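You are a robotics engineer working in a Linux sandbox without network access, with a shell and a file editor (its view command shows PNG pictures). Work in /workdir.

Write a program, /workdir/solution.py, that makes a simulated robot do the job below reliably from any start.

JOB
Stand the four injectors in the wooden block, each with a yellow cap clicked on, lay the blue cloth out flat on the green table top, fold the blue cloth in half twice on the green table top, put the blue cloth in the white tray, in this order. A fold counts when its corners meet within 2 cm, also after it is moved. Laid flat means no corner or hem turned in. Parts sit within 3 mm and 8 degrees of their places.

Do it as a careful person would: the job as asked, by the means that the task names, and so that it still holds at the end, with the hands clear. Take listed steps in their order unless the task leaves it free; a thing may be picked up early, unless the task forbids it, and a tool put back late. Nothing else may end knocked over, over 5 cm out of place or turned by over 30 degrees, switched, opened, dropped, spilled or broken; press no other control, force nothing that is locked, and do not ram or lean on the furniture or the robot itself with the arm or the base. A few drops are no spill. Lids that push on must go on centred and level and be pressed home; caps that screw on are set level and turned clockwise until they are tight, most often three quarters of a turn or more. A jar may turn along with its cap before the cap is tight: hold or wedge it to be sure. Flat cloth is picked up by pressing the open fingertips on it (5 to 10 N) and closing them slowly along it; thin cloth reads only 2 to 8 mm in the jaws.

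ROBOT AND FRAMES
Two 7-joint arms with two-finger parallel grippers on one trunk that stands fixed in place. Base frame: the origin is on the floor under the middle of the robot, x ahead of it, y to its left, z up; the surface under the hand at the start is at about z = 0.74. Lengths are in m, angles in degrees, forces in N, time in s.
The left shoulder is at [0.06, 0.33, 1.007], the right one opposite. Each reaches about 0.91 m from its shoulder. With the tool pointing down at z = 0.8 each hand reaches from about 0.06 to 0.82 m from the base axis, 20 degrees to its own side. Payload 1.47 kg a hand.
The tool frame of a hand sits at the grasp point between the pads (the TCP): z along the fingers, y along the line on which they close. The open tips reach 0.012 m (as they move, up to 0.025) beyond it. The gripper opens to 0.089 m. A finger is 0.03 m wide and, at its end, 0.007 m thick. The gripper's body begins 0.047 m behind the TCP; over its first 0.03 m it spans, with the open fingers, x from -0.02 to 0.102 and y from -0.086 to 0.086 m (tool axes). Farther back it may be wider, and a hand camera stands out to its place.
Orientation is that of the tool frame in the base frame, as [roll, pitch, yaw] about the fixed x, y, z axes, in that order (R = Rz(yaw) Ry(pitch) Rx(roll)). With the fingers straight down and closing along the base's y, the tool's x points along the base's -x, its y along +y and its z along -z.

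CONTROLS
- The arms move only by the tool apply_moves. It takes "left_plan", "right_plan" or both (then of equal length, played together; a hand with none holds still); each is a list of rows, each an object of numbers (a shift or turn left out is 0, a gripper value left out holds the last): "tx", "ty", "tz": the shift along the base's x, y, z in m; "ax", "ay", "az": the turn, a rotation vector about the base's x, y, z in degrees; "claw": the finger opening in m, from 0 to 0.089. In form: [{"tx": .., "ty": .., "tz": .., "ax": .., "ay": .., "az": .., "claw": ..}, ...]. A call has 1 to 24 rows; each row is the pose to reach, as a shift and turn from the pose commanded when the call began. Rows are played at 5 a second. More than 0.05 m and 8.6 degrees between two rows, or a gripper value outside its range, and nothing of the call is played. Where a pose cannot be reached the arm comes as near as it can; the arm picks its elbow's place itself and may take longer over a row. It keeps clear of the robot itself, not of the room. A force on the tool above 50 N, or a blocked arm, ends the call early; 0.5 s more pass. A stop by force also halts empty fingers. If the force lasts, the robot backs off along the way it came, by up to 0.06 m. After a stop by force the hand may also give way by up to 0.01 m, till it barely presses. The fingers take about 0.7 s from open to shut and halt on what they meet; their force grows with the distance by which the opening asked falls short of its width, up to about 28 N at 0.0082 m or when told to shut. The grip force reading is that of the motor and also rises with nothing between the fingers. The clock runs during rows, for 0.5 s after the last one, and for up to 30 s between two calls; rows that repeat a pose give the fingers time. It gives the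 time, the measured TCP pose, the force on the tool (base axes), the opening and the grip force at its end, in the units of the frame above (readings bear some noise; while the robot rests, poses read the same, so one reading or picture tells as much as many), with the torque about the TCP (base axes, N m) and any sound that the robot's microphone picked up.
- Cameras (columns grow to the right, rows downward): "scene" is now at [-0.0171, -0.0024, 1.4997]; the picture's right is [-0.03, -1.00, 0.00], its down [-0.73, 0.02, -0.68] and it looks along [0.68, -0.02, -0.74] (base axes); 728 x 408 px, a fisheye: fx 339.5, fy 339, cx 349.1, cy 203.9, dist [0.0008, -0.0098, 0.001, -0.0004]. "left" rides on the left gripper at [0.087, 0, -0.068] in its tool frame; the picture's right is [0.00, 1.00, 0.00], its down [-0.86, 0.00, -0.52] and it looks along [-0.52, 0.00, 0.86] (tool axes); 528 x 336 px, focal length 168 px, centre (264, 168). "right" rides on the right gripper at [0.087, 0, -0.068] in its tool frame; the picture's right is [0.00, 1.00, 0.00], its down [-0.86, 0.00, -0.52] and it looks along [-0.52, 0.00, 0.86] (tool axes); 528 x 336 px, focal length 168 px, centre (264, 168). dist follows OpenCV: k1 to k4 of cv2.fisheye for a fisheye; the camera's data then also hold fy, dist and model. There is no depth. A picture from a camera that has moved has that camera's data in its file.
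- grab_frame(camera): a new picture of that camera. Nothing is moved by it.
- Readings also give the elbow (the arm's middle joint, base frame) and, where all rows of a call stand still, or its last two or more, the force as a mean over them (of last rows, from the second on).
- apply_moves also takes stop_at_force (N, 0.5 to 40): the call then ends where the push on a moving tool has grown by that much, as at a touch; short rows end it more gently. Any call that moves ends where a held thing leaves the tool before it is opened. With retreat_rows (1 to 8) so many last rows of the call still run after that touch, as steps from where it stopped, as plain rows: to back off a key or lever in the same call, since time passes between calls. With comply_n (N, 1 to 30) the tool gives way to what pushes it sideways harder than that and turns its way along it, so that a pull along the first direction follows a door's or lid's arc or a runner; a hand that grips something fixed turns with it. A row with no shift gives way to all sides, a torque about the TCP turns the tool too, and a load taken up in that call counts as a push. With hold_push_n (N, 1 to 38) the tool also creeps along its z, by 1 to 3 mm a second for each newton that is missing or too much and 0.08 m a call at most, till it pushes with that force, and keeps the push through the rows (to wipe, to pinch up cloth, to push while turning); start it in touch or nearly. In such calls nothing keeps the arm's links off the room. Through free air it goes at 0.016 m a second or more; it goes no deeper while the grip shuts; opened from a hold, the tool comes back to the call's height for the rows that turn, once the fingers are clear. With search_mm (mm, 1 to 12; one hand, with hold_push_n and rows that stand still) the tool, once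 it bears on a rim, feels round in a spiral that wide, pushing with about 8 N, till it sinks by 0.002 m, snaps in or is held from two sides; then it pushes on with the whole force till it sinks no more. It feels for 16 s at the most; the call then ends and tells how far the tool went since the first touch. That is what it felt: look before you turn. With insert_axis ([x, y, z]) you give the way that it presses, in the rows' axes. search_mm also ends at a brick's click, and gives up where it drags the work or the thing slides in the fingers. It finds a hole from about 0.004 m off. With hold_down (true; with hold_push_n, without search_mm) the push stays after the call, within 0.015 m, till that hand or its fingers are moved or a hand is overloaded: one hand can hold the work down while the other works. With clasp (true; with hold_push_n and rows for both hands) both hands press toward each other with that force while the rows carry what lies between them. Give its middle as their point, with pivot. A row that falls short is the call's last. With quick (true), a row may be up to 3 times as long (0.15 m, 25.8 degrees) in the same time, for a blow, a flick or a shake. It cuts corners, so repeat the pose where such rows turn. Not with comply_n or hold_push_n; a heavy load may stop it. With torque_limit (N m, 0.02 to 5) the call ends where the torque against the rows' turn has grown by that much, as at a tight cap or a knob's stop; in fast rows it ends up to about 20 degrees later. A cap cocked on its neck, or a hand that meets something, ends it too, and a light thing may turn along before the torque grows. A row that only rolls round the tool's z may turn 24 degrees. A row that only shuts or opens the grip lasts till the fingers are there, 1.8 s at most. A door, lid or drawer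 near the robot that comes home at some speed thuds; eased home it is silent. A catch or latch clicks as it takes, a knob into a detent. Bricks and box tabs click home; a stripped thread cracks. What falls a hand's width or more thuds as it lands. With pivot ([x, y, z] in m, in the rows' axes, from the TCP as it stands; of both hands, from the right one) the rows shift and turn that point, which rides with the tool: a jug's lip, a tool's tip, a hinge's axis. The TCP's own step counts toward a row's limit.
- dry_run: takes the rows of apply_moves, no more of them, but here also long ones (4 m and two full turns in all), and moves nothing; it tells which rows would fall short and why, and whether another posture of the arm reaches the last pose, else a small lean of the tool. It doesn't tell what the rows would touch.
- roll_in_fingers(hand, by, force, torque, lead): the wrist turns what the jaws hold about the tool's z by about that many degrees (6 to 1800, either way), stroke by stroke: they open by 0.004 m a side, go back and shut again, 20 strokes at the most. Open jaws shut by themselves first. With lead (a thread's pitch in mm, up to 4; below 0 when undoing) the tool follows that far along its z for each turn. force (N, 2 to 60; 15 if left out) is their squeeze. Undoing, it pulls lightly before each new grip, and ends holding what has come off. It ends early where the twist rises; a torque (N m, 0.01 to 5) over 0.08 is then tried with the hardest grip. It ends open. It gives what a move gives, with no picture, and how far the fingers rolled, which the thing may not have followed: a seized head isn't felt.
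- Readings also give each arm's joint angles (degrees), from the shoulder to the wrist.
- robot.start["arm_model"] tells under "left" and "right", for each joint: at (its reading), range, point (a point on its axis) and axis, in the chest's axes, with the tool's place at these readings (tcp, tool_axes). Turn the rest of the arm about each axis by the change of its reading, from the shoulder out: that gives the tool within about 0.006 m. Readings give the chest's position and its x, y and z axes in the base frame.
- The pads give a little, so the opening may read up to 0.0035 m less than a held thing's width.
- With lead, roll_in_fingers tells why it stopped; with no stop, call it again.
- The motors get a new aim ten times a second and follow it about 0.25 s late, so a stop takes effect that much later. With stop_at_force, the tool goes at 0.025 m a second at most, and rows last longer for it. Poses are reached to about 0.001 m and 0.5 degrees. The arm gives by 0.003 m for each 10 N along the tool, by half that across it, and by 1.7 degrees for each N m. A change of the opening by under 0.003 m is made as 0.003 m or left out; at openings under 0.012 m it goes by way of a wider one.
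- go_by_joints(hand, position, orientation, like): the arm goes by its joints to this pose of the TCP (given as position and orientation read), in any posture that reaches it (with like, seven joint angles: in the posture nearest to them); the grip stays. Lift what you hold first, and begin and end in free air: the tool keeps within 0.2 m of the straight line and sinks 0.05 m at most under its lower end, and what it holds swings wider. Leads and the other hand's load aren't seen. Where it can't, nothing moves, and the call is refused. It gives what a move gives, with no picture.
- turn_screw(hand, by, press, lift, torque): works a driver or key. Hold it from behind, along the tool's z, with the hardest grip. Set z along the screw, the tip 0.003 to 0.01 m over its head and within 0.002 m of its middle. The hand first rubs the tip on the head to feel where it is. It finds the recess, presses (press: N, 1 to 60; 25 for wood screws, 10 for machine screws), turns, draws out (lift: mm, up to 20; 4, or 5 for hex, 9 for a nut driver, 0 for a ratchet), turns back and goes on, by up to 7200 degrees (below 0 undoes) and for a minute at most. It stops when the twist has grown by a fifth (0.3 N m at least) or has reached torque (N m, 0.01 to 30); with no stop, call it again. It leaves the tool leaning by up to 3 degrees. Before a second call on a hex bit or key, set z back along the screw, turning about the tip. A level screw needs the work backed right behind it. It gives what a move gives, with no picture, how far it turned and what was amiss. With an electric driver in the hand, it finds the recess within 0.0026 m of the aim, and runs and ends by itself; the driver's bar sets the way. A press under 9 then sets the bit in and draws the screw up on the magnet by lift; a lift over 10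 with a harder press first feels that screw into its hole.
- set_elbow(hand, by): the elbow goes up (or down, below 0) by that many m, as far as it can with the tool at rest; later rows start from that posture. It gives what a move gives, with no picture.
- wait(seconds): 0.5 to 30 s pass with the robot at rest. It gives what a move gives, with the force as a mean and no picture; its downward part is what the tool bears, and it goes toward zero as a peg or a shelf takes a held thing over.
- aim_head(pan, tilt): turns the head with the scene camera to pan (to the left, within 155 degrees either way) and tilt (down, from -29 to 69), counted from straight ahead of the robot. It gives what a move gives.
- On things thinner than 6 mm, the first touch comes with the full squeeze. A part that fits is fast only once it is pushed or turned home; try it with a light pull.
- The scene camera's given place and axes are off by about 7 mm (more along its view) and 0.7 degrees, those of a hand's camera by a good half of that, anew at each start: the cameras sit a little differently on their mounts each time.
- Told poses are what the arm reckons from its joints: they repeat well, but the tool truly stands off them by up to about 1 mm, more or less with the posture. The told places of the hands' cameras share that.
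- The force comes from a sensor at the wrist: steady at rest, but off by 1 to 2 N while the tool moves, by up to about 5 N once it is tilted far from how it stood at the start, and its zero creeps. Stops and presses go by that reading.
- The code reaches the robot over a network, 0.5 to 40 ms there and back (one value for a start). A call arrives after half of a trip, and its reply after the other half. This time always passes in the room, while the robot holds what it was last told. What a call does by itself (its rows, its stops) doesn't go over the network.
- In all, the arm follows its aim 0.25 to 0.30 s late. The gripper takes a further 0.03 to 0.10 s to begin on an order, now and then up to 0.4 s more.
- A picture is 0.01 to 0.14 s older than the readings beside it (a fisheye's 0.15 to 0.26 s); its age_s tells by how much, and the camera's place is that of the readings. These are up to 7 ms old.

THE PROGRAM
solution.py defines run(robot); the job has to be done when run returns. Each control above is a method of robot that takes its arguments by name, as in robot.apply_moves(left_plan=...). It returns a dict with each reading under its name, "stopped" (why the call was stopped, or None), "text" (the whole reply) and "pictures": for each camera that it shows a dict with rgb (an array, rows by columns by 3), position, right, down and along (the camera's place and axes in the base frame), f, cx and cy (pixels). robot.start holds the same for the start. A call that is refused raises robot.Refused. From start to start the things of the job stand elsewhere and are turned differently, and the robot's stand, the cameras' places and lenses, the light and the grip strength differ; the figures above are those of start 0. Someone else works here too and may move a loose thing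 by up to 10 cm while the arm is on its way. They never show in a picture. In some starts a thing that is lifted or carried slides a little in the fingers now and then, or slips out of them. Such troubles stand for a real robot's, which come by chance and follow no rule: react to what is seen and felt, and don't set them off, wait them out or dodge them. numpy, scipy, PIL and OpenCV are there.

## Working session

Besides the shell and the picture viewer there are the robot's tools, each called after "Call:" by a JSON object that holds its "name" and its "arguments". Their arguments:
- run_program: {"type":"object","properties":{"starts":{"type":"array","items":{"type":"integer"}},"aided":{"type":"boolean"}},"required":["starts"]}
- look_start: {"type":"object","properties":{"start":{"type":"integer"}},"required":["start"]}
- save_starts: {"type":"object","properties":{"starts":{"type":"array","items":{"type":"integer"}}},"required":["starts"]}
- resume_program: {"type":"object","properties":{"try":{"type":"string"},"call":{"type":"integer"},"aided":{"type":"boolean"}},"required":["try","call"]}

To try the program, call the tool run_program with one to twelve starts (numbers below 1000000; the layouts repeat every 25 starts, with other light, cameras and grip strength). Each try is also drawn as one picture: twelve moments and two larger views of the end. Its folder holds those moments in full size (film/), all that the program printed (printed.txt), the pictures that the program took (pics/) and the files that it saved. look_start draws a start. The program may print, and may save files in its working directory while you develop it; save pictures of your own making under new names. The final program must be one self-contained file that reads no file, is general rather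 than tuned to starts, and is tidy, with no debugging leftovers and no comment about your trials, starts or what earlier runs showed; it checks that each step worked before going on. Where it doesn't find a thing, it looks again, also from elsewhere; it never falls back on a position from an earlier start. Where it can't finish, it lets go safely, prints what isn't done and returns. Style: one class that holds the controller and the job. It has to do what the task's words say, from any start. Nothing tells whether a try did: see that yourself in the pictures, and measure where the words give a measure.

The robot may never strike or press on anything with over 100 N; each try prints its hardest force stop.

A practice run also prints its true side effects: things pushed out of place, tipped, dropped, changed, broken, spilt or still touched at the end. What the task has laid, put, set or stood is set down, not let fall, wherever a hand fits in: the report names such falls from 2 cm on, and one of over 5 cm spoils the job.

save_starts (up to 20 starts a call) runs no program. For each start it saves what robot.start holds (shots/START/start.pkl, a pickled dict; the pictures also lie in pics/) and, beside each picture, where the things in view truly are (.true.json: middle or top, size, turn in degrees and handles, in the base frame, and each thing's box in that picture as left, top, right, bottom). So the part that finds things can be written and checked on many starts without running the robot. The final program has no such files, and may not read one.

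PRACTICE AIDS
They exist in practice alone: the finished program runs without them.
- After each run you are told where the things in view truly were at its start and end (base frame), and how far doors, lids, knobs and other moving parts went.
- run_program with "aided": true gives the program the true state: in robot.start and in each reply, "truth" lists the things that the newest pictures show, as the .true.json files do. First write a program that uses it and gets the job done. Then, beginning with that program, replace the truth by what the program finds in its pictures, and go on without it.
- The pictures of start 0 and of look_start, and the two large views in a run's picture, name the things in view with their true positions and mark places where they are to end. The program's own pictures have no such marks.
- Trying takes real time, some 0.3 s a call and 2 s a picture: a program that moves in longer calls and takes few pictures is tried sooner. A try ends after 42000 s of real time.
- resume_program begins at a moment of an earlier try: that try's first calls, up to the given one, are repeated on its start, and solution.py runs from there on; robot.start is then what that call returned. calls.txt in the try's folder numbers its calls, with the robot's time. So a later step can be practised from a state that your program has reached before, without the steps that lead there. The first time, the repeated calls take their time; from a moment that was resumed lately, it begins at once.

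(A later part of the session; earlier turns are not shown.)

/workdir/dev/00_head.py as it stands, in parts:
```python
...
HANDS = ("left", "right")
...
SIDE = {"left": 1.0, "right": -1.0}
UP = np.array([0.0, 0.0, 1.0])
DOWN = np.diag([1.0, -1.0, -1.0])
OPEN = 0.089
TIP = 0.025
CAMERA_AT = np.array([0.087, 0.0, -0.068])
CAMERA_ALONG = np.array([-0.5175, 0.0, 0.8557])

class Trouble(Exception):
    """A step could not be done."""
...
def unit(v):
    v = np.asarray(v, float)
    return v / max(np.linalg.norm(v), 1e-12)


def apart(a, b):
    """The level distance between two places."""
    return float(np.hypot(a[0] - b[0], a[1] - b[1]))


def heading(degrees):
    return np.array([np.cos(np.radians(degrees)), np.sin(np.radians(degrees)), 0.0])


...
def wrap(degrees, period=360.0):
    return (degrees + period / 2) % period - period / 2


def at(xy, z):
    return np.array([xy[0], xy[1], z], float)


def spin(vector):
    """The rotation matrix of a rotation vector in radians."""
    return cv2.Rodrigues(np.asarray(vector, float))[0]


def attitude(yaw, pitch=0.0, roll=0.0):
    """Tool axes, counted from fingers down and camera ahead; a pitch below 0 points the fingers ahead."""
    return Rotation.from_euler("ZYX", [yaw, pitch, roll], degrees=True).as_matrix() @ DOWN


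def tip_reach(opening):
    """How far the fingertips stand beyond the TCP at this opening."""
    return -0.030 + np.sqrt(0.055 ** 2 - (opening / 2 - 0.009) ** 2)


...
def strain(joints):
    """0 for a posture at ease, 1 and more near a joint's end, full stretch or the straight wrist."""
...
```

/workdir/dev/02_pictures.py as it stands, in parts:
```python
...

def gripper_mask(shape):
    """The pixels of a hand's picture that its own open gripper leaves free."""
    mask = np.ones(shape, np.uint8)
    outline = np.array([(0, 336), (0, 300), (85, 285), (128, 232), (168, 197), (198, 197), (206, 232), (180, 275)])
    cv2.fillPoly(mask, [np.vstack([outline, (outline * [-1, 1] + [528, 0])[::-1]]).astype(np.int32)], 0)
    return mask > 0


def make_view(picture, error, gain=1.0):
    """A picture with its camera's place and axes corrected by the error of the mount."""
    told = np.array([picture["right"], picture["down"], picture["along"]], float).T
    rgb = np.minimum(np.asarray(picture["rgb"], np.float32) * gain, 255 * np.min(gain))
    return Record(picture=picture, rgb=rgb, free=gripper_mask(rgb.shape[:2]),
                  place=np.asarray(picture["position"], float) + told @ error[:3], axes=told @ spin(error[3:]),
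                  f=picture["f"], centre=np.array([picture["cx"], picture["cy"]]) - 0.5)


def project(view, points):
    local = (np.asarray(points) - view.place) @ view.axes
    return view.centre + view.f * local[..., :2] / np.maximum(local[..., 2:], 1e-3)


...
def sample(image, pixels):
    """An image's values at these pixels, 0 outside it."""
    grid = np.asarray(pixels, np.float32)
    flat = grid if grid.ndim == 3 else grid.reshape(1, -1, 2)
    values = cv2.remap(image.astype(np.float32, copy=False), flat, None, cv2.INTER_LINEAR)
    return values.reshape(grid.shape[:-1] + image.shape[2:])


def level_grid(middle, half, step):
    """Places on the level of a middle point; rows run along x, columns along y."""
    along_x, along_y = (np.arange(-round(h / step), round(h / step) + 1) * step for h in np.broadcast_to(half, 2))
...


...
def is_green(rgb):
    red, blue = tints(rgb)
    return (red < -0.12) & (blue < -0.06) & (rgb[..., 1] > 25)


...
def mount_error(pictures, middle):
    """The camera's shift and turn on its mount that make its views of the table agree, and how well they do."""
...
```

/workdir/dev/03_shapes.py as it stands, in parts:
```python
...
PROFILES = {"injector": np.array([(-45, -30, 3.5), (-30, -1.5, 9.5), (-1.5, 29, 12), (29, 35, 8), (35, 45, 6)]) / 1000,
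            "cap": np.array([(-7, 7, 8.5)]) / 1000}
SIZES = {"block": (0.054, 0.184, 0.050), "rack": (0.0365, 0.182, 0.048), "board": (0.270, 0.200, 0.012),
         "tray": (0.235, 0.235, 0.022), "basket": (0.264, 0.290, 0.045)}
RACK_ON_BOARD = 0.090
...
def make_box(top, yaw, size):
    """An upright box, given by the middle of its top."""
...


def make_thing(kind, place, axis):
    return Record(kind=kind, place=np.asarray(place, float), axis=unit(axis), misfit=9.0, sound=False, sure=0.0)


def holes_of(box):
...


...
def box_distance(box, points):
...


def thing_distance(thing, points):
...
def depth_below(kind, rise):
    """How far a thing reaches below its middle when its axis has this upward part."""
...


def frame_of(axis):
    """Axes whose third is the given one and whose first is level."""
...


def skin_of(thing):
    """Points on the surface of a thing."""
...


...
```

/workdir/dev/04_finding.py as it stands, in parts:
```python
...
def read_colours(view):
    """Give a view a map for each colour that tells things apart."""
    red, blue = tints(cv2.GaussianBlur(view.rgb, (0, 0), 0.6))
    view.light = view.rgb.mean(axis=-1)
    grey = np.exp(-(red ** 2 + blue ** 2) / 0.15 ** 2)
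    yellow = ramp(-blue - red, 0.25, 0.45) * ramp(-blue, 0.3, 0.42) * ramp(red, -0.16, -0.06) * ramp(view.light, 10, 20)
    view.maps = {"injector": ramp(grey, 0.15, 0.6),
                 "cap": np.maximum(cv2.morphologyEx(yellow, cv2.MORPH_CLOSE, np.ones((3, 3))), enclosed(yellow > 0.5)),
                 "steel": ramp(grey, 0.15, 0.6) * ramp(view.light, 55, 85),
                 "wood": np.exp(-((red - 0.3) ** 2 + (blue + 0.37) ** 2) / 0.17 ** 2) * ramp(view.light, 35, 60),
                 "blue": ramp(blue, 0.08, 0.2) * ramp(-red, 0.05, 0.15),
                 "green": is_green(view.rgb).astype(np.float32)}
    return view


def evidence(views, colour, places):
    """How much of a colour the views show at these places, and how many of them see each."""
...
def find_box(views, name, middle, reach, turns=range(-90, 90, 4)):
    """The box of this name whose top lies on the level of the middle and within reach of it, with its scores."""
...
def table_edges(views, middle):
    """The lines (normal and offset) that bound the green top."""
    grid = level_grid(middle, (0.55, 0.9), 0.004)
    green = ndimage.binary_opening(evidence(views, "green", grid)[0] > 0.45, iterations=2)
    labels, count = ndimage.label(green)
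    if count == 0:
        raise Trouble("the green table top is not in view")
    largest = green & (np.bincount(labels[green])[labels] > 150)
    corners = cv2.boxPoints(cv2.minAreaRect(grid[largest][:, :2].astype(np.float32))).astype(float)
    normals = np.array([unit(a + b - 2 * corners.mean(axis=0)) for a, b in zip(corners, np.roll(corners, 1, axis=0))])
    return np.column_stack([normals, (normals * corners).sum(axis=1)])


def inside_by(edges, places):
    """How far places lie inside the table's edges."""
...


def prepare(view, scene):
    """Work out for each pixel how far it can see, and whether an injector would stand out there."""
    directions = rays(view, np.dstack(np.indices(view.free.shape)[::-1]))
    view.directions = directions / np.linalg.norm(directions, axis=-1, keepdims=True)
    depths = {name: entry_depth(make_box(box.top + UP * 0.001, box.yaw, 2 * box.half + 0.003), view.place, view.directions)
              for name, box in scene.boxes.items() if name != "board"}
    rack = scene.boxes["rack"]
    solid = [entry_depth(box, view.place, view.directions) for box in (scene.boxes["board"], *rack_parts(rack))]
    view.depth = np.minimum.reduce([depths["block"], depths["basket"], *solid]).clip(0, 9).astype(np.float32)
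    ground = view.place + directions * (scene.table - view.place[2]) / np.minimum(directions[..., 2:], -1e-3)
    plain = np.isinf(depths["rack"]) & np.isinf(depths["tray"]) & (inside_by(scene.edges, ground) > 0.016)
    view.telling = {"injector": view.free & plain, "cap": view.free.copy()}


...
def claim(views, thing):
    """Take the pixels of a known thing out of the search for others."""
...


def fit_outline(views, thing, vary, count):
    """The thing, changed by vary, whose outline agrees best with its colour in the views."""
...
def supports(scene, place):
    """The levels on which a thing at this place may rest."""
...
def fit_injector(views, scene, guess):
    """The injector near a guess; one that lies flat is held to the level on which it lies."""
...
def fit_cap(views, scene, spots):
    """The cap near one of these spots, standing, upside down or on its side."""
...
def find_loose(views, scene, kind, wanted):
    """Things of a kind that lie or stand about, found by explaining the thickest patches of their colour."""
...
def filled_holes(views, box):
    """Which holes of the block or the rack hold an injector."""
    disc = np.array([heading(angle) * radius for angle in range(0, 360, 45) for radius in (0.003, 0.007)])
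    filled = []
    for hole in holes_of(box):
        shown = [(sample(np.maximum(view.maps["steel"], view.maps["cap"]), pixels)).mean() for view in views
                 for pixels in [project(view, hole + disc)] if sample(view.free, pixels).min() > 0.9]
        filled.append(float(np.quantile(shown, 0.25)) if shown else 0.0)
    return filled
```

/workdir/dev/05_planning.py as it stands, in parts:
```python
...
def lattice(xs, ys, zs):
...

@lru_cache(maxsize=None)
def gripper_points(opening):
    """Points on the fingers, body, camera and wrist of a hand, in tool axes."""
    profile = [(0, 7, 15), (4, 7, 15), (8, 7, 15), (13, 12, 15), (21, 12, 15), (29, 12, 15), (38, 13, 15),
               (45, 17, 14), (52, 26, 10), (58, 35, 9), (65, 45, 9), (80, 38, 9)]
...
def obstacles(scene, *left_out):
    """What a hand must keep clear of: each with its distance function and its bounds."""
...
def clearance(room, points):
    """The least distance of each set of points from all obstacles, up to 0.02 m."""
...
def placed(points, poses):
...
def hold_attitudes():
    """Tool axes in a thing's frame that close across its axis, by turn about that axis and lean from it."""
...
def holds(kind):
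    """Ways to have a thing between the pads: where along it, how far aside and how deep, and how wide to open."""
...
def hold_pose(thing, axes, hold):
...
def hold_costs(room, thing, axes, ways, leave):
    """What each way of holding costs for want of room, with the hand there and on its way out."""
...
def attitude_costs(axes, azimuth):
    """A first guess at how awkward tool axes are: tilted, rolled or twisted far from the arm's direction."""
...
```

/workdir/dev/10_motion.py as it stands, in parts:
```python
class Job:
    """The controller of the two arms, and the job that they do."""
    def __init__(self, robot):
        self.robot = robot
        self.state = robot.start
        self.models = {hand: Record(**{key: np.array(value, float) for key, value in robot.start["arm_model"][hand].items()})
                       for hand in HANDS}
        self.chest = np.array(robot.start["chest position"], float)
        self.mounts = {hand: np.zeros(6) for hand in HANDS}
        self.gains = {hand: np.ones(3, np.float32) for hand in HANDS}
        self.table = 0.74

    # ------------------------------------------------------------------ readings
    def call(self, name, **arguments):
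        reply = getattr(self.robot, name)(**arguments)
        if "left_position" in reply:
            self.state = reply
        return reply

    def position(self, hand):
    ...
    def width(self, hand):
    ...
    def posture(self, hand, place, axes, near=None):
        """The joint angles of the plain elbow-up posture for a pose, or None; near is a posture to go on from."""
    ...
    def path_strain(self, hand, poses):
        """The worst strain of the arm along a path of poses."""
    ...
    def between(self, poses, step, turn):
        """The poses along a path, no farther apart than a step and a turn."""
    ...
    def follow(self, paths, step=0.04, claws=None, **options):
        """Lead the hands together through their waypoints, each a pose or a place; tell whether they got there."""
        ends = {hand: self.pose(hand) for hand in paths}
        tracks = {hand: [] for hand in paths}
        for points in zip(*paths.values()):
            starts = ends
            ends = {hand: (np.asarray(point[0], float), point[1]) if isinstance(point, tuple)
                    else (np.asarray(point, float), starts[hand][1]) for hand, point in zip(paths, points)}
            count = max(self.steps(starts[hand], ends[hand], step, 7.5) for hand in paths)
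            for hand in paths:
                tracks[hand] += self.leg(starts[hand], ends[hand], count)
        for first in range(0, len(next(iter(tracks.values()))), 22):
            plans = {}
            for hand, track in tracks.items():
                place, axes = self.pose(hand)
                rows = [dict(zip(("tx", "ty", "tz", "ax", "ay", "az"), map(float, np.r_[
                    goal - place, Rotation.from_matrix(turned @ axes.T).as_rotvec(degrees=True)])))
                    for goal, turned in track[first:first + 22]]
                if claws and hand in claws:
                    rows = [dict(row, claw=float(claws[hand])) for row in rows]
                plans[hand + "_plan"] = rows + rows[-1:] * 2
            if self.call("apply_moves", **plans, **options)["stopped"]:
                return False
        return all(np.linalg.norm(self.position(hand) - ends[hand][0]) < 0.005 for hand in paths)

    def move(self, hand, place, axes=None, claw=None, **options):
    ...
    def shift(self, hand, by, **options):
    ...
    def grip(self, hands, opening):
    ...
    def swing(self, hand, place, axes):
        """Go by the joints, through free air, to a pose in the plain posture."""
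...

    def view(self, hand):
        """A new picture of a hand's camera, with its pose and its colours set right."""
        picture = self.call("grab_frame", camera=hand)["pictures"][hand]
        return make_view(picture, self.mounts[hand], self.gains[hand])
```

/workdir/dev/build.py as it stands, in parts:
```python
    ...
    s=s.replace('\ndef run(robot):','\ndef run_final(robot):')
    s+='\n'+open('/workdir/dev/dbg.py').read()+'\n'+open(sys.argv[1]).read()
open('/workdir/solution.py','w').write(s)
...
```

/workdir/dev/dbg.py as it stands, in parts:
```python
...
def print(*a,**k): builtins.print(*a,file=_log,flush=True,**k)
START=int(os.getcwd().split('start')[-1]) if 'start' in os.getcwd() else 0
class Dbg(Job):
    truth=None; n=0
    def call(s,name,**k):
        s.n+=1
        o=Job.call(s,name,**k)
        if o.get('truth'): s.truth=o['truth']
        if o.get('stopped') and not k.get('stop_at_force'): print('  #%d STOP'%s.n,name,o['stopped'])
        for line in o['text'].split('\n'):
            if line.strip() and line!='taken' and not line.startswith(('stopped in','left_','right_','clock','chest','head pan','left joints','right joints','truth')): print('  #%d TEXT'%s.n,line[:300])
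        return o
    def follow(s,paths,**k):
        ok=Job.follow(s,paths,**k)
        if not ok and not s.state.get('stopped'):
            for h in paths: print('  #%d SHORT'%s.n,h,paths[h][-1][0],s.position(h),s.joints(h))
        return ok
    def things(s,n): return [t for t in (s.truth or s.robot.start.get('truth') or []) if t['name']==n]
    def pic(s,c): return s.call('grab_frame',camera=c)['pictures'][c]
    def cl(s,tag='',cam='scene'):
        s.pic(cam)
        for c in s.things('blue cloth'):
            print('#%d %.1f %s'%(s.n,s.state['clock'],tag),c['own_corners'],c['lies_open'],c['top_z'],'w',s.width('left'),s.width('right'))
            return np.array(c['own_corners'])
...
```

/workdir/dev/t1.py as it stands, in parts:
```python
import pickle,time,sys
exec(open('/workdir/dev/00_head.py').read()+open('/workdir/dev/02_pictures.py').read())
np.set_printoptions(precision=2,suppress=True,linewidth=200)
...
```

View /workdir/pics/m.png

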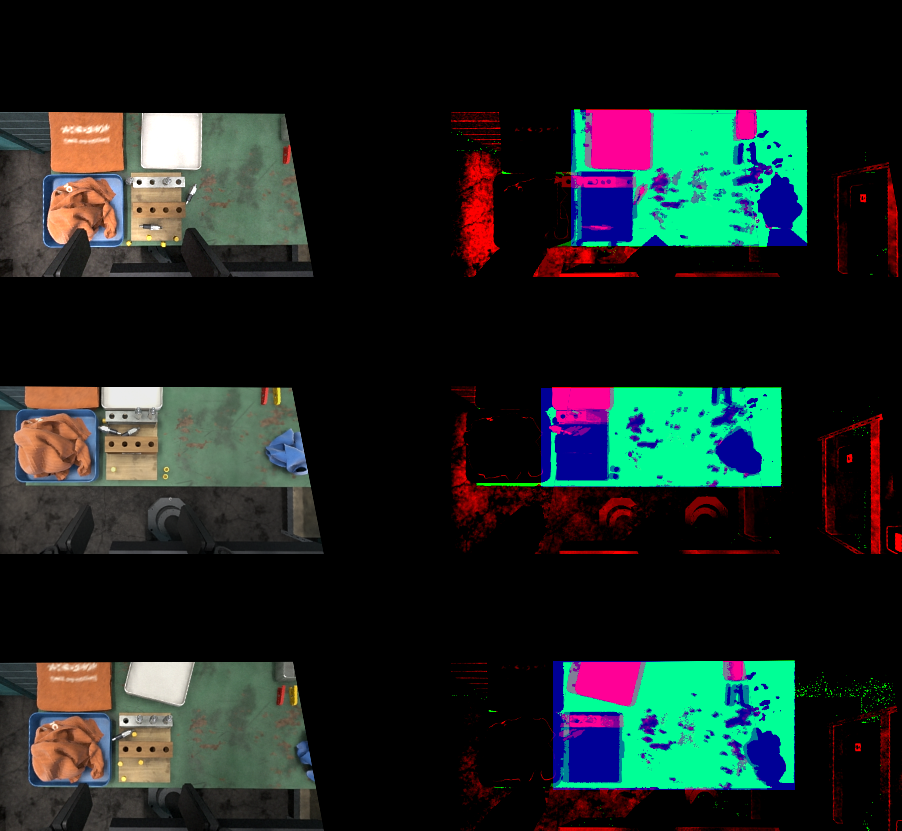

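```bash
cd /workdir && python3 - <<'E'
p='dev/04_finding.py'; s=open(p).read()
s=s.replace('"""The lines (normal and offset) that bound the green top."""','"""The lines (normal and offset) that bound the green top in front and on the right."""')
s=s.replace("return np.column_stack([normals, (normals * corners).sum(axis=1)])","return np.column_stack([normals, (normals * corners).sum(axis=1)])[normals.sum(axis=1) < 0]")
s=s.replace("(inside_by(scene.edges, ground) > 0.016)","(inside_by(scene.edges, ground) > 0.008)")
s=s.replace('''        filled.append(float(np.quantile(shown, 0.25)) if shown else 0.0)
''','''        filled.append(float(np.quantile(shown, 0.25)) if shown else 0.0)
''')
open(p,'w').write(s)
p='dev/02_pictures.py'; s=open(p).read()
s=s.replace('''def gripper_mask(shape):
    """The pixels of a hand's picture that its own open gripper leaves free."""
    mask = np.ones(shape, np.uint8)''','''@lru_cache(maxsize=None)
def gripper_mask():
    """The pixels of a hand's picture that its own open gripper leaves free."""
    mask = np.ones((336, 528), np.uint8)''').replace("free=gripper_mask(rgb.shape[:2])","free=gripper_mask()")
open(p,'w').write(s)
p='dev/00_head.py'; s=open(p).read()
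s=s.replace("CAMERA_ALONG = np.array([-0.5175, 0.0, 0.8557])","CAMERA_AXES = np.array([[0.0, 1.0, 0.0], [-0.8557, 0.0, -0.5175], [-0.5175, 0.0, 0.8557]]).T\nTABLE_COLOUR = np.array([86, 110, 90], np.float32)")
open(p,'w').write(s)
p='dev/10_motion.py'; s=open(p).read()
s=s.replace('''        self.table = 0.74
''','''        self.scene = Record(table=0.74, boxes={}, things=[], heaps=[], edges=None, area=None)
        self.heard = ""
        self.failed = []
        self.slid = {}
        self.clicked = set()
''')
s=s.replace('''            self.state = reply
''','''            self.state = reply
        self.heard += "".join(line for line in reply["text"].splitlines() if line.startswith("heard"))
''')
a=s.index('    def view(self, hand)')
s=s[:a]+'''    def travel(self, hand, goal, opening=None, held=None):
        """Take a hand, and what it holds, to a pose by the lowest way that is clear and easy on the arm."""
        start, room = self.pose(hand), obstacles(self.scene, *([held.thing] if held else []))
        body = gripper_points(round(max(self.width(hand), opening or 0.0), 3))
        body = np.vstack([body, held.skin]) if held else body
        needed = min(0.012, *clearance(room, placed(body, [start, goal]))) - 0.001
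        middle, options = (start[0] + goal[0]) / 2, []
        for twist in (None, 0, 60, -60, 110, -110):
            midway = [] if twist is None else [(middle, attitude(self.azimuth(hand, middle) + twist))]
            for rise in (None, *np.arange(0, 0.2, 0.015)):
                way = [start, *midway, goal]
                if rise is not None:
                    level = max(start[0][2], goal[0][2]) + rise
                    way = [(at(place, level), axes) for place, axes in way]
                if clearance(room, placed(body, self.between(way, 0.012, 8.0))).min() > (needed if rise is None else 0.011):
                    break
            options.append((self.path_strain(hand, [start, *way, goal]), way))
            if options[-1][0] < 1.05:
                break
        worst, way = min(options, key=lambda option: option[0])
        if worst > 1.6:
            high = at(start[0], max(start[0][2], goal[0][2], self.scene.table + 0.27))
            self.move(hand, high)
            self.swing(hand, at(goal[0], high[2]), goal[1])
            way = []
        stops = [pose for index, pose in enumerate(way) if np.linalg.norm(pose[0] - start[0]) > 0.001 and index < len(way) - 1]
        corners = [pose for pose in stops + way[-1:] if np.linalg.norm(pose[0] - goal[0]) > 0.001 for _ in range(2)]
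        return self.follow({hand: corners + [goal]}, claws=None if opening is None else {hand: opening})

'''
open(p,'w').write(s)
E
cat > dev/11_looking.py <<'E'
    # ------------------------------------------------------------------ looking

    def view(self, hand):
        """A new picture of a hand's camera, with its pose and its colours set right."""
        self.call("wait", seconds=0.5)
        view = make_view(self.call("grab_frame", camera=hand)["pictures"][hand], self.mounts[hand], self.gains[hand])
        if self.width(hand) < OPEN - 0.004:
            points, hidden = gripper_points(round(self.width(hand), 3)), np.zeros(view.free.shape, np.uint8)
            for side, low, high in product((1, -1), (-0.016,), (0.03,)):
                finger = points[(side * points[:, 1] >= 0) & (points[:, 2] > low) & (points[:, 2] < high)]
                cv2.fillConvexPoly(hidden, cv2.convexHull(project(view, placed(finger, [self.pose(hand)])[0]).astype(np.int32)), 1)
            hidden[250:] = 1
            view.free = view.free & (cv2.dilate(hidden, np.ones((9, 9), np.uint8)) == 0)
        return read_colours(view)

    def watch(self, hand, eye, targets):
        """A view of some places from an eye point, or from as little above it as the hand's room allows."""
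        room, now = obstacles(self.scene), self.axes(hand)
        best = (np.inf, None)
        for rise in np.arange(0, 0.2, 0.025):
            place, options = np.asarray(eye, float) + UP * rise, []
            for yaw, pitch in product(range(-180, 180, 20), (0, -15, -30, -45)):
                axes = attitude(yaw, pitch)
                camera = Record(place=place, axes=axes @ CAMERA_AXES, f=185.0, centre=np.array([264.0, 168.0]))
                missed = 1 - sample(gripper_mask(), project(camera, targets)).mean()
                turn = Rotation.from_matrix(axes @ now.T).magnitude()
                options.append((5 * missed + 0.15 * turn + 12 * rise + 0.3 * attitude_costs(axes, self.azimuth(hand, place)), axes))
            for cost, axes in sorted(options, key=lambda option: option[0]):
                pose = (place - axes @ CAMERA_AT, axes)
                if cost < best[0] and clearance(room, placed(gripper_points(OPEN), [pose]))[0] > 0.015:
                    effort = strain(self.posture(hand, *pose))
                    if effort < 1.1:
                        best = min(best, (cost + effort ** 2, pose), key=lambda option: option[0])
        if best[1] is not None:
            self.travel(hand, best[1], OPEN)
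        return self.view(hand)

    def calibrate(self, hand, middle):
        """Find how the hand's camera sits on its mount, from views of the bare table."""
        azimuth, pictures, best = self.azimuth(hand, middle), [], np.inf
        for twist, pitch, height in ((-80, -20, 0.22), (-25, 0, 0.18), (25, -28, 0.25), (80, -20, 0.22), (40, 0, 0.17), (-45, -25, 0.2)):
            axes = attitude(azimuth + twist, pitch)
            sight = axes @ CAMERA_AXES[:, 2]
            eye = middle + sight * height / sight[2] - heading(azimuth + twist) * 0.03
            self.travel(hand, (eye - axes @ CAMERA_AT, axes), OPEN)
            view = self.view(hand)
            pictures.append(dict(view.picture, rgb=view.rgb))
            if len(pictures) in (4, 6):
                error, best = mount_error(pictures, middle)
                self.mounts[hand] = error
                if best < 0.0005:
                    break
        if DEBUG: print('cal', hand, self.mounts[hand], best)

    def park(self, hand):
        place = self.chest + [0.38, SIDE[hand] * 0.45, 0.08]
        self.travel(hand, (place, attitude(0)), OPEN)

    def set_up(self):
        """Get to know the cameras and the things that stay where they are."""
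        scene, views = self.scene, []
        for hand in HANDS:
            self.swing(hand, self.chest + [0.42, 0.05 + SIDE[hand] * 0.29, 0.1], attitude(0, -30))
            self.grip(hand, OPEN)
        for hand in HANDS:
            view = self.view(hand)
            shown = view.rgb[is_green(view.rgb) & view.free]
            if len(shown) < 2000:
                raise Trouble("the green table top is not in view")
            self.gains[hand] = TABLE_COLOUR / np.median(shown, axis=0)
            views.append(read_colours(make_view(view.picture, self.mounts[hand], self.gains[hand])))
        middle = at(self.chest + [0.55, 0, 0], scene.table)
        scene.edges = table_edges(views, middle)
        block = find_box(views, "block", middle + [0, 0.1, 0.062], (0.3, 0.5))
        bare = at(block.top + [0.03, -0.33, 0], scene.table)
        self.park("left")
        self.calibrate("right", bare)
        self.park("right")
        self.calibrate("left", bare)
        square = lattice((-0.12, 0, 0.2, 0.42), (-0.25, 0, 0.35), [-0.05])
        views = [self.watch("left", block.top + [0.1, side, 0.36], block.top + square) for side in (-0.15, 0.1)]
        scene.boxes = {"block": find_box(views, "block", block.top, 0.15),
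                       "rack": find_box(views, "rack", at(block.top, scene.table + 0.06), 0.18, range(-40, 41, 4)),
                       "tray": find_box(views, "tray", at(block.top + [0.25, 0, 0], scene.table + 0.022), (0.15, 0.3), range(-44, 46, 4)),
                       "basket": find_box(views, "basket", at(block.top + [0, 0.25, 0], scene.table + 0.045), 0.15, range(-24, 25, 4))}
        self.place_board()
        grid = level_grid(bare + [0, -0.25, 0.02], 0.28, 0.005)
        cloth = grid[ndimage.binary_opening(evidence(views, "blue", grid)[0] > 0.4, iterations=2)]
        if len(cloth):
            scene.heaps = [make_box((cloth.min(axis=0) + cloth.max(axis=0)) / 2 + UP * 0.03, 0.0, np.ptp(cloth, axis=0) + [0.02, 0.02, 0.05])]

    def place_board(self):
        scene, rack = self.scene, self.scene.boxes["rack"]
        board = make_box(rack.top - RACK_ON_BOARD * rack.turn[:, 0] - UP * SIZES["rack"][2], rack.yaw, SIZES["board"])
        scene.boxes["board"] = board
        scene.area = (board.top[:2] + [0.03, -0.17], np.array([0.22, 0.35]))

    def follow_box(self, views, name, reach):
        """Bring a box up to date, on the level where it shows best."""
        old, table = self.scene.boxes[name], self.scene.table
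        levels = (table + 0.062, table + 0.05) if name == "block" else (old.top[2],)
        finds = [find_box(views, name, at(old.top, level), reach, old.yaw + np.arange(-32, 33, 4)) for level in levels]
        found = max(finds, key=lambda box: box.match + box.clearness + 0.1 * (box.top[2] == old.top[2]))
        if found.match > 0.25:
            self.scene.boxes[name] = found

    def survey(self):
        """Find the block, the injectors and the caps anew, looking from more places while some are missing."""
        scene, views = self.scene, []
        eyes = [(0.0, -0.30), (0.06, -0.14), (0.045, 0.11), (-0.09, 0.0), (0.045, -0.02), (-0.07, 0.13), (0.14, 0.0), (-0.08, -0.2), (0.12, -0.3)]
        if self.position("left")[1] > scene.boxes["board"].top[1] - 0.12:
            eyes[:4] = eyes[3::-1]
        for eye in eyes:
            board = scene.boxes["board"]
            place = board.top + board.turn @ at(eye, 0.24)
            middle = board.top + board.turn @ [0.0, min(0.0, eye[1] + 0.06), 0.01]
            views.append(self.watch("left", place, middle + lattice(np.linspace(-0.14, 0.12, 4), np.linspace(-0.14, 0.12, 4), [0])))
            if len(views) in (4, 6, 9):
                self.read_scene(views)
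                if len(scene.things) == 8:
                    break

    def read_scene(self, views):
        scene = self.scene
        self.follow_box(views, "rack", 0.11)
        self.follow_box(views, "block", 0.13)
        self.place_board()
        for view in views:
            prepare(view, scene)
        scene.views, scene.things = views, []
        for name in ("block", "rack"):
            box = scene.boxes[name]
            for index, (hole, shown) in enumerate(zip(holes_of(box), filled_holes(views, box))):
                capped = name == "block" and evidence(views, "cap", hole + lattice((-0.004, 0.004), (-0.004, 0.004), [0.048]))[0].mean() > 0.55
                for kind, height, there in (("injector", 0.002, shown > 0.38), ("cap", 0.043, capped)):
                    if there:
                        scene.things.append(make_thing(kind, hole + UP * height, UP, (name, index)))
                        claim(views, scene.things[-1])
        for kind in PROFILES:
            scene.things += find_loose(views, scene, kind, max(4 - len(self.things(kind)), 0))

    def things(self, kind, seat=None):
        """The things of a kind: all, those in the block or the rack, or the loose ones."""
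        return [thing for thing in self.scene.things if thing.kind == kind and seat in (None, thing.seat[0])]

    def look_closer(self, thing, eyes):
        """Fit a thing anew to views from close by; tell whether it is still there."""
        scene = self.scene
        views = [self.watch("left", thing.place + eye, thing.place + lattice((-0.035, 0.035), (-0.035, 0.035), [0])) for eye in eyes]
        return self.refit(thing, views)

    def refit(self, thing, views):
        scene = self.scene
        for view in views:
            prepare(view, scene)
        for other in scene.things:
            if other is not thing:
                claim(views, other)
        if thing.kind == "cap":
            found = fit_cap(views, scene, [(thing.place, level) for level in supports(scene, thing.place)])
        else:
            found = fit_injector(views, scene, thing)
        if DEBUG: print('  refit', thing.kind, found.place - thing.place, found.axis, 'mis %.2f sure %.2f' % (found.misfit, found.sure), found.sound)
        if found.sound and np.linalg.norm(found.place - thing.place) < 0.012:
            vars(thing).update(vars(found))
            return True
        return False

E
cat > dev/12_handling.py <<'E'
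    # ------------------------------------------------------------------ handling

    def plan(self, thing, goals, *passed):
        """The best way for the left hand to take a thing and bring it to one of the goals, or None."""
        room, local, ways = obstacles(self.scene, thing), hold_attitudes(), holds(thing.kind)
        ends = [thing] + goals
        axes = np.array([frame_of(end.axis) @ local for end in ends])
        costs = np.array([attitude_costs(turned, self.azimuth("left", end.place)) + end.cost for end, turned in zip(ends, axes)])
        for place, turned in self.failed:
            if np.linalg.norm(place - thing.place) < 0.01:
                costs[0] += 1.5 * np.exp(-((axes[0] - turned) ** 2).sum(axis=(-1, -2)) / 0.3)
        pairs = costs[0][None, :, None] + costs[1:, None]

        @lru_cache(maxsize=None)
        def judge(index, turn, lean):
            turned = axes[index, turn, lean]
            cost = hold_costs(room, ends[index], turned, ways, -turned[:, 2])
            if not np.isfinite(cost).any():
                return cost
            effort = strain(self.posture("left", *hold_pose(ends[index], turned, ways[0])))
            return cost + (effort ** 2 if effort < 1.15 else np.inf)

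        best, extras = None, np.array([hold.cost for hold in ways])
        for flat in np.argsort(pairs, axis=None)[:np.isfinite(pairs).sum()]:
            goal, turn, turn_there, lean = map(int, np.unravel_index(flat, pairs.shape))
            if (best and pairs.flat[flat] > best.cost - 0.25) or judge.cache_info().misses > 700:
                break
            if np.isfinite(judge(0, turn, lean)).any():
                total = pairs.flat[flat] + extras + judge(0, turn, lean) + judge(goal + 1, turn_there, lean)
                if total.min() < (best.cost if best else np.inf):
                    hold = ways[np.argmin(total)]
                    best = Record(cost=total.min(), thing=thing, hold=hold, goal=goals[goal], axes=axes[0, turn, lean],
                                  axes_there=axes[goal + 1, turn_there, lean])
        if DEBUG: print('  plan', thing.kind, thing.place, thing.axis, judge.cache_info().misses, best and ('cost %.2f' % best.cost, Rotation.from_matrix(best.axes @ DOWN).as_euler('ZYX', degrees=True).round(), Rotation.from_matrix(best.axes_there @ DOWN).as_euler('ZYX', degrees=True).round(), best.hold.along, best.hold.local, best.hold.opening, best.goal.place))
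        return best

    def creep(self, goal, force, step=0.005):
        """Move the left hand to a place until it meets something; tell how far short it stopped."""
        self.move("left", goal, step=step, stop_at_force=force)
        return float(np.linalg.norm(self.position("left") - goal))

    def back_off(self, opening):
        """Open the left hand's fingers and draw them out along themselves."""
        self.grip("left", opening)
        self.shift("left", -0.04 * self.axes("left")[:, 2], step=0.015)

    def holding(self, plan):
        return abs(self.width("left") - plan.hold.width) < (0.006 if plan.thing.kind == "cap" else 0.0035)

    def take(self, plan):
        """Take the planned hold and lift the thing free; tell whether it is in the hand."""
        thing, hold = plan.thing, plan.hold
        place, axes = hold_pose(thing, plan.axes, hold)
        self.failed.append((thing.place, axes))
        if not self.travel("left", (place - 0.04 * axes[:, 2], axes), hold.opening):
            return False
        if thing.seat[0] == "loose":
            view = self.view("left")
            prepare(view, self.scene)
            for other in self.scene.things:
                if other is not thing:
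                    claim([view], other)
            found = fit_outline([view], thing, on_its_level, 3)
            if DEBUG: print('  hover', found.place - thing.place, 'mis %.2f' % found.misfit, found.sound)
            if found.misfit < 9 and (not found.sound or apart(found.place, thing.place) > 0.006):
                return False
        if self.creep(place, 6) > 0.003:
            if DEBUG: print('  blocked', self.position("left") - place)
            self.back_off(hold.opening)
            return False
        self.grip("left", 0.0)
        skin = skin_of(thing)
        plan.skin = (skin - place) @ axes
        if self.holding(plan):
            room, body = obstacles(self.scene, thing), placed(gripper_points(hold.width), [(place, axes)])[0]
            away = unit(-self.scene.boxes["rack"].turn[:, 0] + 0.3 * UP)

            def snugness(way):
                offsets = [way * 0.01, way * 0.02] + [way * 0.02 + UP * rise for rise in (0.01, 0.02, 0.03, 0.04)]
                return -min(clearance(room, np.array([np.vstack([body, skin]) + offset for offset in offsets])).min(), 0.002)

            ways = [UP] if thing.axis[2] > 0.95 else [UP, -axes[:, 2], unit(thing.axis + 0.3 * UP), away]
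            out = place + 0.02 * min(ways, key=snugness)
            rise = 0.035 if thing.seat[0] != "loose" or thing.axis[2] > 0.95 and thing.kind == "injector" else 0.005
            if self.follow({"left": [out, out + UP * rise]}, step=0.005, stop_at_force=15) and self.holding(plan):
                self.failed.pop()
                return True
            if self.holding(plan):
                self.creep(place, 6)
        if DEBUG: print('  no hold', self.width("left"), self.state["stopped"])
        self.back_off(hold.opening)
        return False

    def bring(self, plan, above):
        """Carry the held thing to a little above its goal."""
        place, axes = hold_pose(plan.goal, plan.axes_there, plan.hold)
        self.travel("left", (place + UP * above, axes), held=plan)
        return self.holding(plan) and np.linalg.norm(self.position("left") - place - UP * above) < 0.005

    def set_down(self, plan):
        """Put the held thing on the table at its goal."""
        if self.bring(plan, 0.02) or self.holding(plan):
            self.creep(hold_pose(plan.goal, plan.axes_there, plan.hold)[0], 4, 0.004)
        self.back_off(plan.hold.opening + 0.004)

    def free_spot(self, thing):
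        """A roomy place on the bare table within easy reach of the left hand."""
        scene, board = self.scene, self.scene.boxes["board"]
        spots = at(board.top, scene.table + 0.01) + lattice(np.arange(-0.1, 0.16, 0.015), np.arange(-0.5, -0.15, 0.015), [0])
        size = 0.045 if thing.kind == "injector" else 0.01
        room = np.min([box_distance(box, spots) for box in (*scene.boxes.values(), *scene.heaps)], axis=0) - 0.03
        for other in scene.things:
            if other is not thing:
                room = np.minimum(room, thing_distance(other, spots))
        room = np.minimum(room - size, inside_by(scene.edges, spots) - 0.03)
        green = evidence(scene.views, "green", spots[:, None] + lattice((-0.02, 0, 0.02), (-0.02, 0, 0.02), [-0.01]))[0].mean(axis=1)
        reach = np.linalg.norm((spots - self.chest - self.models["left"].point[0])[:, :2], axis=1)
        score = np.minimum(room, 0.065) + 0.02 * green - 0.6 * np.maximum(np.abs(reach - 0.52) - 0.12, 0)
        return spots[np.argmax(score - 0.02 * np.linalg.norm(spots - thing.place, axis=1))]

    def resting_goals(self, thing, rises):
        """Ways for a thing to be set on a free spot, with its axis rising by these angles at these costs."""
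        spot, goals = self.free_spot(thing), []
        azimuth = self.azimuth("left", spot)
        for rise, cost in rises:
            for turn in range(0, 360, 30) if abs(rise) < 90 else [0]:
                axis = heading(azimuth + turn) * np.cos(np.radians(rise)) + UP * np.sin(np.radians(rise))
                for drop in (0.0003,) if thing.kind == "injector" else (0.0003, 0.003):
                    goal = make_thing(thing.kind, at(spot, self.scene.table + depth_below(thing.kind, axis[2]) + drop), axis)
                    goal.cost = cost + 100 * drop + (0.4 * abs(abs(wrap(turn)) - 90) / 90 if thing.kind == "injector" else 0)
                    goals.append(goal)
        return goals

    def slide(self, name, by):
        """Take the block, or the wall of the laundry basket, between the fingers and slide it."""
        box, options = self.scene.boxes[name], []
        room = obstacles(self.scene, box)
        if name == "block":
            spots, yaws, opening, shut = box.top + np.outer((0, 0.023, -0.023, 0.046, -0.046, 0.07, -0.07), box.turn[:, 1]), (-90, 90), 0.066, 0.0
        else:
            wall = box.top - box.turn[:, 1] * (box.half[1] - 0.003)
            spots, yaws, opening, shut = wall + np.outer((0, 0.02, -0.02, 0.04, -0.04, 0.06, -0.06), box.turn[:, 0]), (0,), 0.018, 0.013
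        for spot, yaw, roll in product(spots, yaws, (0, 10, -10)):
            axes = attitude(box.yaw + yaw, 0, roll)
            pose = (spot - UP * 0.011 - axes[:, 2] * tip_reach(opening), axes)
            free = clearance(room, placed(gripper_points(opening), [(pose[0] + UP * rise, axes) for rise in (0, 0.02, 0.04)])).min()
            effort = max(strain(self.posture("left", pose[0] + part * by, axes)) for part in (0, 1))
            options.append((effort ** 2 + 10 * apart(spot, spots[0]) + abs(roll) / 20 - 300 * min(free, 0.004), free, pose))
        _, free, (place, axes) = min(options, key=lambda option: option[0])
        if DEBUG: print('  slide', name, by, free, place)
        if free < 0 or not self.travel("left", (place + UP * 0.05, axes), opening):
            return False
        reached = self.creep(place, 8) < 0.004
        if reached:
            self.grip("left", shut)
            start = self.position("left")
            self.creep(start + by, 22)
            done = (self.position("left") - start) * [1, 1, 0]
            self.scene.boxes[name] = make_box(box.top + done, box.yaw, 2 * box.half)
            self.slid[name] = self.slid.get(name, 0) + done
        self.grip("left", opening)
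        self.shift("left", UP * 0.05, step=0.015)
        return reached

E
cat > dev/13_injectors.py <<'E'
    # ------------------------------------------------------------------ injectors and caps

    def in_the_open(self, thing):
        return min(box_distance(box, thing.place) for box in self.scene.boxes.values()) > 0.055

    def examine(self, thing):
        """Look at a loose thing from above and from a side; a cap on its side is looked at from both ends."""
        if thing.kind == "injector":
            along = unit(thing.axis * [1, 1, 0]) if thing.axis[2] < 0.8 else unit((self.scene.boxes["block"].top - thing.place) * [-1, -1, 0])
            return self.look_closer(thing, [UP * 0.14 + along * 0.07, UP * 0.14 - along * 0.07])
        views = [self.watch("left", thing.place + UP * 0.11, thing.place + lattice((-0.02, 0.02), (-0.02, 0.02), [0]))]
        if not self.refit(thing, views):
            return False
        for end in (1, -1):
            if abs(thing.axis[2]) < 0.5 and thing.sure < 0.25:
                ends = unit(thing.axis * np.sign(thing.axis @ (thing.place - self.chest))) * end
                views.append(self.watch("left", thing.place + UP * 0.11 + ends * 0.09, thing.place + lattice((-0.02, 0.02), (-0.02, 0.02), [0])))
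                self.refit(thing, views)
        return True

    def lay_out(self, thing):
        """Bring a loose thing to the bare table: an injector lying, a cap turned toward standing."""
        if thing.kind == "injector":
            return self.plan(thing, self.resting_goals(thing, [(0, 0.0)]))
        if thing.axis[2] > 0.5:
            return self.plan(thing, self.resting_goals(thing, [(90, 0.0)]))
        rise = 0 if abs(thing.axis[2]) < 0.5 else -90
        plan = self.plan(thing, self.resting_goals(thing, [(rise + 70, 0.0)]))
        if plan is None and not self.in_the_open(thing):
            plan = self.plan(thing, self.resting_goals(thing, [(rise, 0.0)]))
        if plan is None and not self.in_the_open(thing):
            thing.axis, axis = UP, thing.axis
            plan = self.plan(thing, self.resting_goals(thing, [(90, 0.0)]))
            thing.axis = UP if plan else axis
        return plan

    def hole_goals(self):
        block, goals = self.scene.boxes["block"], []
        taken = [thing.seat[1] for thing in self.things("injector", "block")]
        for index, hole in enumerate(holes_of(block)):
            if index not in taken:
                goals.append(make_thing("injector", hole + UP * 0.002, UP, ("block", index)))
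                goals[-1].cost = 0.6 * (len(goals) - 1)
        return goals

    def move_out(self, thing):
        """Lay a thing out if it can be taken; tell whether anything was tried."""
        if self.lay_out(thing) is None:
            return False
        if self.examine(thing):
            if thing.kind == "cap" and thing.axis[2] > 0.5 and self.in_the_open(thing):
                return True
            plan = self.lay_out(thing)
            if plan is None:
                return False
            if self.take(plan):
                self.set_down(plan)
        return True

    def give_up_hold(self, plan):
        """Lay what the hand holds on the bare table again."""
        if not self.holding(plan):
            self.back_off(OPEN)
            return
        self.shift("left", UP * 0.05, step=0.015)
        local, room = frame_of(plan.goal.axis).T @ plan.axes_there, obstacles(self.scene, plan.thing)
        options = []
        for goal, turn in product(self.resting_goals(plan.thing, [(0, 0.0), (90, 0.0 if plan.thing.kind == "cap" else 9.0)]), range(0, 360, 15)):
            axes = frame_of(goal.axis) @ spin(UP * np.radians(turn)) @ local
            options.append((attitude_costs(axes, self.azimuth("left", goal.place)) + goal.cost, goal, axes))
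        for cost, goal, axes in sorted(options, key=lambda option: option[0]):
            pose = hold_pose(goal, axes, plan.hold)
            if clearance(room, placed(gripper_points(plan.hold.opening), [pose]))[0] > -0.001 and strain(self.posture("left", *pose)) < 1.15:
                plan.goal, plan.axes_there = goal, axes
                break
        self.set_down(plan)

    def insert(self, thing):
        """Stand an injector in a free hole of the block; tell whether anything was tried."""
        if self.plan(thing, self.hole_goals()) is None:
            return False
        if thing.seat[0] == "loose" and not self.examine(thing):
            return True
        plan = self.plan(thing, self.hole_goals())
        if plan is None or not self.take(plan):
            return plan is not None
        if self.bring(plan, 0.057) and self.sink(hold_pose(plan.goal, plan.axes_there, plan.hold)[0]):
            self.back_off(plan.hold.opening)
        else:
            self.give_up_hold(plan)
        return True

    def sink(self, seat):
        """Lower the held injector into its hole; circling the nozzle in the hole brings the loose block into line."""
        for force in (3, 5, 8, 12):
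            self.creep(seat - UP * 0.012, force, 0.004)
            left = self.position("left")[2] - seat[2]
            if DEBUG: print('  sink', left, self.force("left"), self.width("left"))
            if left < 0.012:
                if left > 0.003:
                    self.creep(seat - UP * 0.004, 10, 0.003)
                return left > -0.009
            if left > 0.038 or self.width("left") < 0.015:
                return False
            centre = seat + UP * (max(left, 0.024) + 0.004)
            self.follow({"left": [centre] + [centre + heading(turn * 24) * (0.0072 - 0.0012 * turn / 42) for turn in range(42)] + [centre]})
        return False

    def put_on(self, cap):
        """Put a standing cap on an injector that has none; tell whether anything was tried."""
        capped, goals = [thing.seat for thing in self.things("cap", "block")], []
        for injector in self.things("injector", "block"):
            if injector.seat not in capped:
                goals.append(make_thing("cap", injector.place + UP * 0.042, UP, injector.seat))
                goals[-1].cost = 0.0
        if not goals:
            return False
        if not self.examine(cap):
            return True
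        if cap.axis[2] < 0.5:
            plan = self.lay_out(cap)
            if plan and self.take(plan):
                self.set_down(plan)
            return plan is not None
        plan = self.plan(cap, goals[:1])
        if plan is None or not self.take(plan):
            return plan is not None
        seat, self.heard = hold_pose(plan.goal, plan.axes_there, plan.hold)[0], ""
        if self.bring(plan, 0.02):
            self.move("left", seat + UP * 0.015)
            self.creep(seat - UP * 0.006, 3, 0.002)
            if DEBUG: print('  cap touch', self.position("left") - seat)
            if self.position("left")[2] > seat[2] + 0.004:
                self.call("apply_moves", left_plan=[{}] * 3, hold_push_n=10, search_mm=4)
                if DEBUG: print('  cap search', self.position("left") - seat, self.force("left"))
            if -0.0045 < self.position("left")[2] - seat[2] < 0.004 and self.holding(plan):
                top = plan.goal.place + (self.position("left") - seat) * [1, 1, 0] + UP * 0.007
                self.back_off(plan.hold.opening)
                self.press(top, plan.goal.seat)
                return True
        self.give_up_hold(plan)
        return True

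    def press(self, top, seat):
        """Press a cap home with the shut fingertips, and listen for its click."""
        axes = attitude(self.scene.boxes["block"].yaw - 90)
        self.travel("left", (top + UP * (TIP + 0.012), axes), 0.0)
        self.creep(top + UP * (TIP - 0.006), 3, 0.002)
        rest = self.position("left")
        for force in (20, 38, 38):
            if "snap" not in self.heard and rest[2] > top[2] + TIP - 0.005:
                self.call("apply_moves", left_plan=[{}] * 9, hold_push_n=force)
        if DEBUG: print('  press', rest - top - UP * TIP, self.heard)
        if "snap" in self.heard:
            self.clicked.add(seat)
        self.shift("left", UP * 0.06, step=0.02)

    def make_room(self, thing):
        """Slide the block or the laundry basket away from a thing that cannot be taken."""
        boxes = self.scene.boxes
        board, block, basket = boxes["board"], boxes["block"], boxes["basket"]
        if "basket" not in self.slid and box_distance(basket, thing.place) < 0.04:
            return self.slide("basket", basket.turn[:, 1] * 0.04)
        if box_distance(block, thing.place) < 0.1:
            side = -np.sign((thing.place - block.top) @ block.turn[:, 0])
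            room = obstacles(self.scene, block, board, *self.things("injector", "block"), *self.things("cap", "block"))
            front = block.place + lattice([side * block.half[0]], np.linspace(-1, 1, 25) * block.half[1], (-0.018, -0.01, 0.02)) @ block.turn.T
            way = 0.0
            while way < 0.08 and clearance(room, front + block.turn[:, 0] * side * (way + 0.005)) > 0.003 and \
                    abs((block.top - board.top) @ board.turn[:, 0] + side * way) < 0.09:
                way += 0.005
            if way > 0.012:
                return self.slide("block", block.turn[:, 0] * side * way)
        return False

    def next_step(self):
        """Do the next thing that brings the injectors and caps nearer their places; tell whether there was one."""
        loose = self.things("cap", "loose") + self.things("injector", "loose")
        standing = [thing for thing in loose if thing.kind == "injector" and thing.axis[2] > 0.9]
        cramped = [thing for thing in loose if not self.in_the_open(thing) and all(thing is not other for other in standing)]
        cramped.sort(key=lambda thing: sum(np.linalg.norm(place - thing.place) < 0.01 for place, _ in self.failed))
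        if any(self.move_out(thing) for thing in cramped):
            return True
        if any(self.insert(thing) for thing in standing + self.things("injector", "rack")):
            return True
        if any(self.make_room(thing) for thing in cramped + standing):
            return True
        for name, by in list(self.slid.items()):
            if not cramped and self.slide(name, -by):
                del self.slid[name]
                return True
        lying = [thing for thing in self.things("injector", "loose") if self.in_the_open(thing)]
        if any(self.insert(thing) for thing in lying) or any(self.move_out(thing) for thing in lying + standing):
            return True
        for cap in self.things("cap", "block"):
            if cap.seat not in self.clicked:
                self.heard = ""
                self.press(cap.place + UP * 0.007, cap.seat)
                return True
        return any(self.put_on(cap) for cap in self.things("cap", "loose") if self.in_the_open(cap))

    def injectors_done(self):
        return (len(self.things("injector", "block")) == 4 and not self.slid
                and sum(cap.seat in self.clicked for cap in self.things("cap", "block")) == 4)

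    def stand_injectors(self):
        idle = 0
        for _ in range(50):
            self.survey()
            if self.injectors_done():
                return
            idle = 0 if self.next_step() else idle + 1
            if idle == 3:
                break
        raise Trouble("not all four injectors stand in the block with their caps clicked on")

E
sed -i 's/def make_thing(kind, place, axis):/def make_thing(kind, place, axis, seat=("loose", 0)):/; s/misfit=9.0, sound=False, sure=0.0)/seat=seat, misfit=9.0, sound=False, sure=0.0, cost=0.0)/' dev/03_shapes.py
python3 - <<'E'
p='/workdir/dev/dbg.py'; s=open(p).read()
s=s.replace("def things(s,n): return [t","def true(s,n): return [t").replace("s.things('blue","s.true('blue")
s=s.replace("class Dbg(Job):","DEBUG=1\nclass Dbg(Job):")
s=s.replace("    def pic(s,c)",'''    def survey(s):
        t0=time.process_time(); Job.survey(s); sc=s.scene; b=sc.boxes['board'].top
        T=[t for t in s.seen.values()] if s.truth else []
        print('#%d t=%.0f SURVEY %d views cpu %.1f block'%(s.n,s.state['clock'],len(sc.views),time.process_time()),((sc.boxes['block'].top-b)*1000).round(),'%.1f'%sc.boxes['block'].yaw,'seated',[t.kind[0]+t.seat[0][0]+str(t.seat[1]) for t in sc.things if t.seat[0]!='loose'])
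        for t in sc.things:
            if t.seat[0]=='loose':
                e=''
                c=[x for x in T if t.kind in x['name'] and 'board' not in x['name']]
                if c: x=min(c,key=lambda x:np.linalg.norm(t.place-x['centre'])); e='err %s tilt %d'%(((t.place-x['centre'])*1000).round(),x['tilt'])
                print('     ',t.kind[:3],((t.place-b)*1000).round(),t.axis.round(2),'%.2f'%t.misfit,e)
        s.seen={}
    seen={}
    def pic(s,c)''')
s=s.replace("        if o.get('truth'): s.truth=o['truth']\n","        if o.get('truth'):\n            s.truth=o['truth']\n            for t in s.truth: s.seen[t['name'],tuple(t.get('centre',()))]=t\n")
open(p,'w').write(s)
E
cat > dev/e13.py <<'E'
def run(robot):
    j=Dbg(robot)
    try:
        j.set_up(); print({k:(b.top.round(3),round(b.yaw,1)) for k,b in j.scene.boxes.items()},j.scene.heaps and j.scene.heaps[0].top)
        j.stand_injectors(); print('DONE',j.n,j.state['clock'])
    except Exception:
        import traceback; print(traceback.format_exc())
E
./b.sh dev/e13.py
```

```text
(no output)
```

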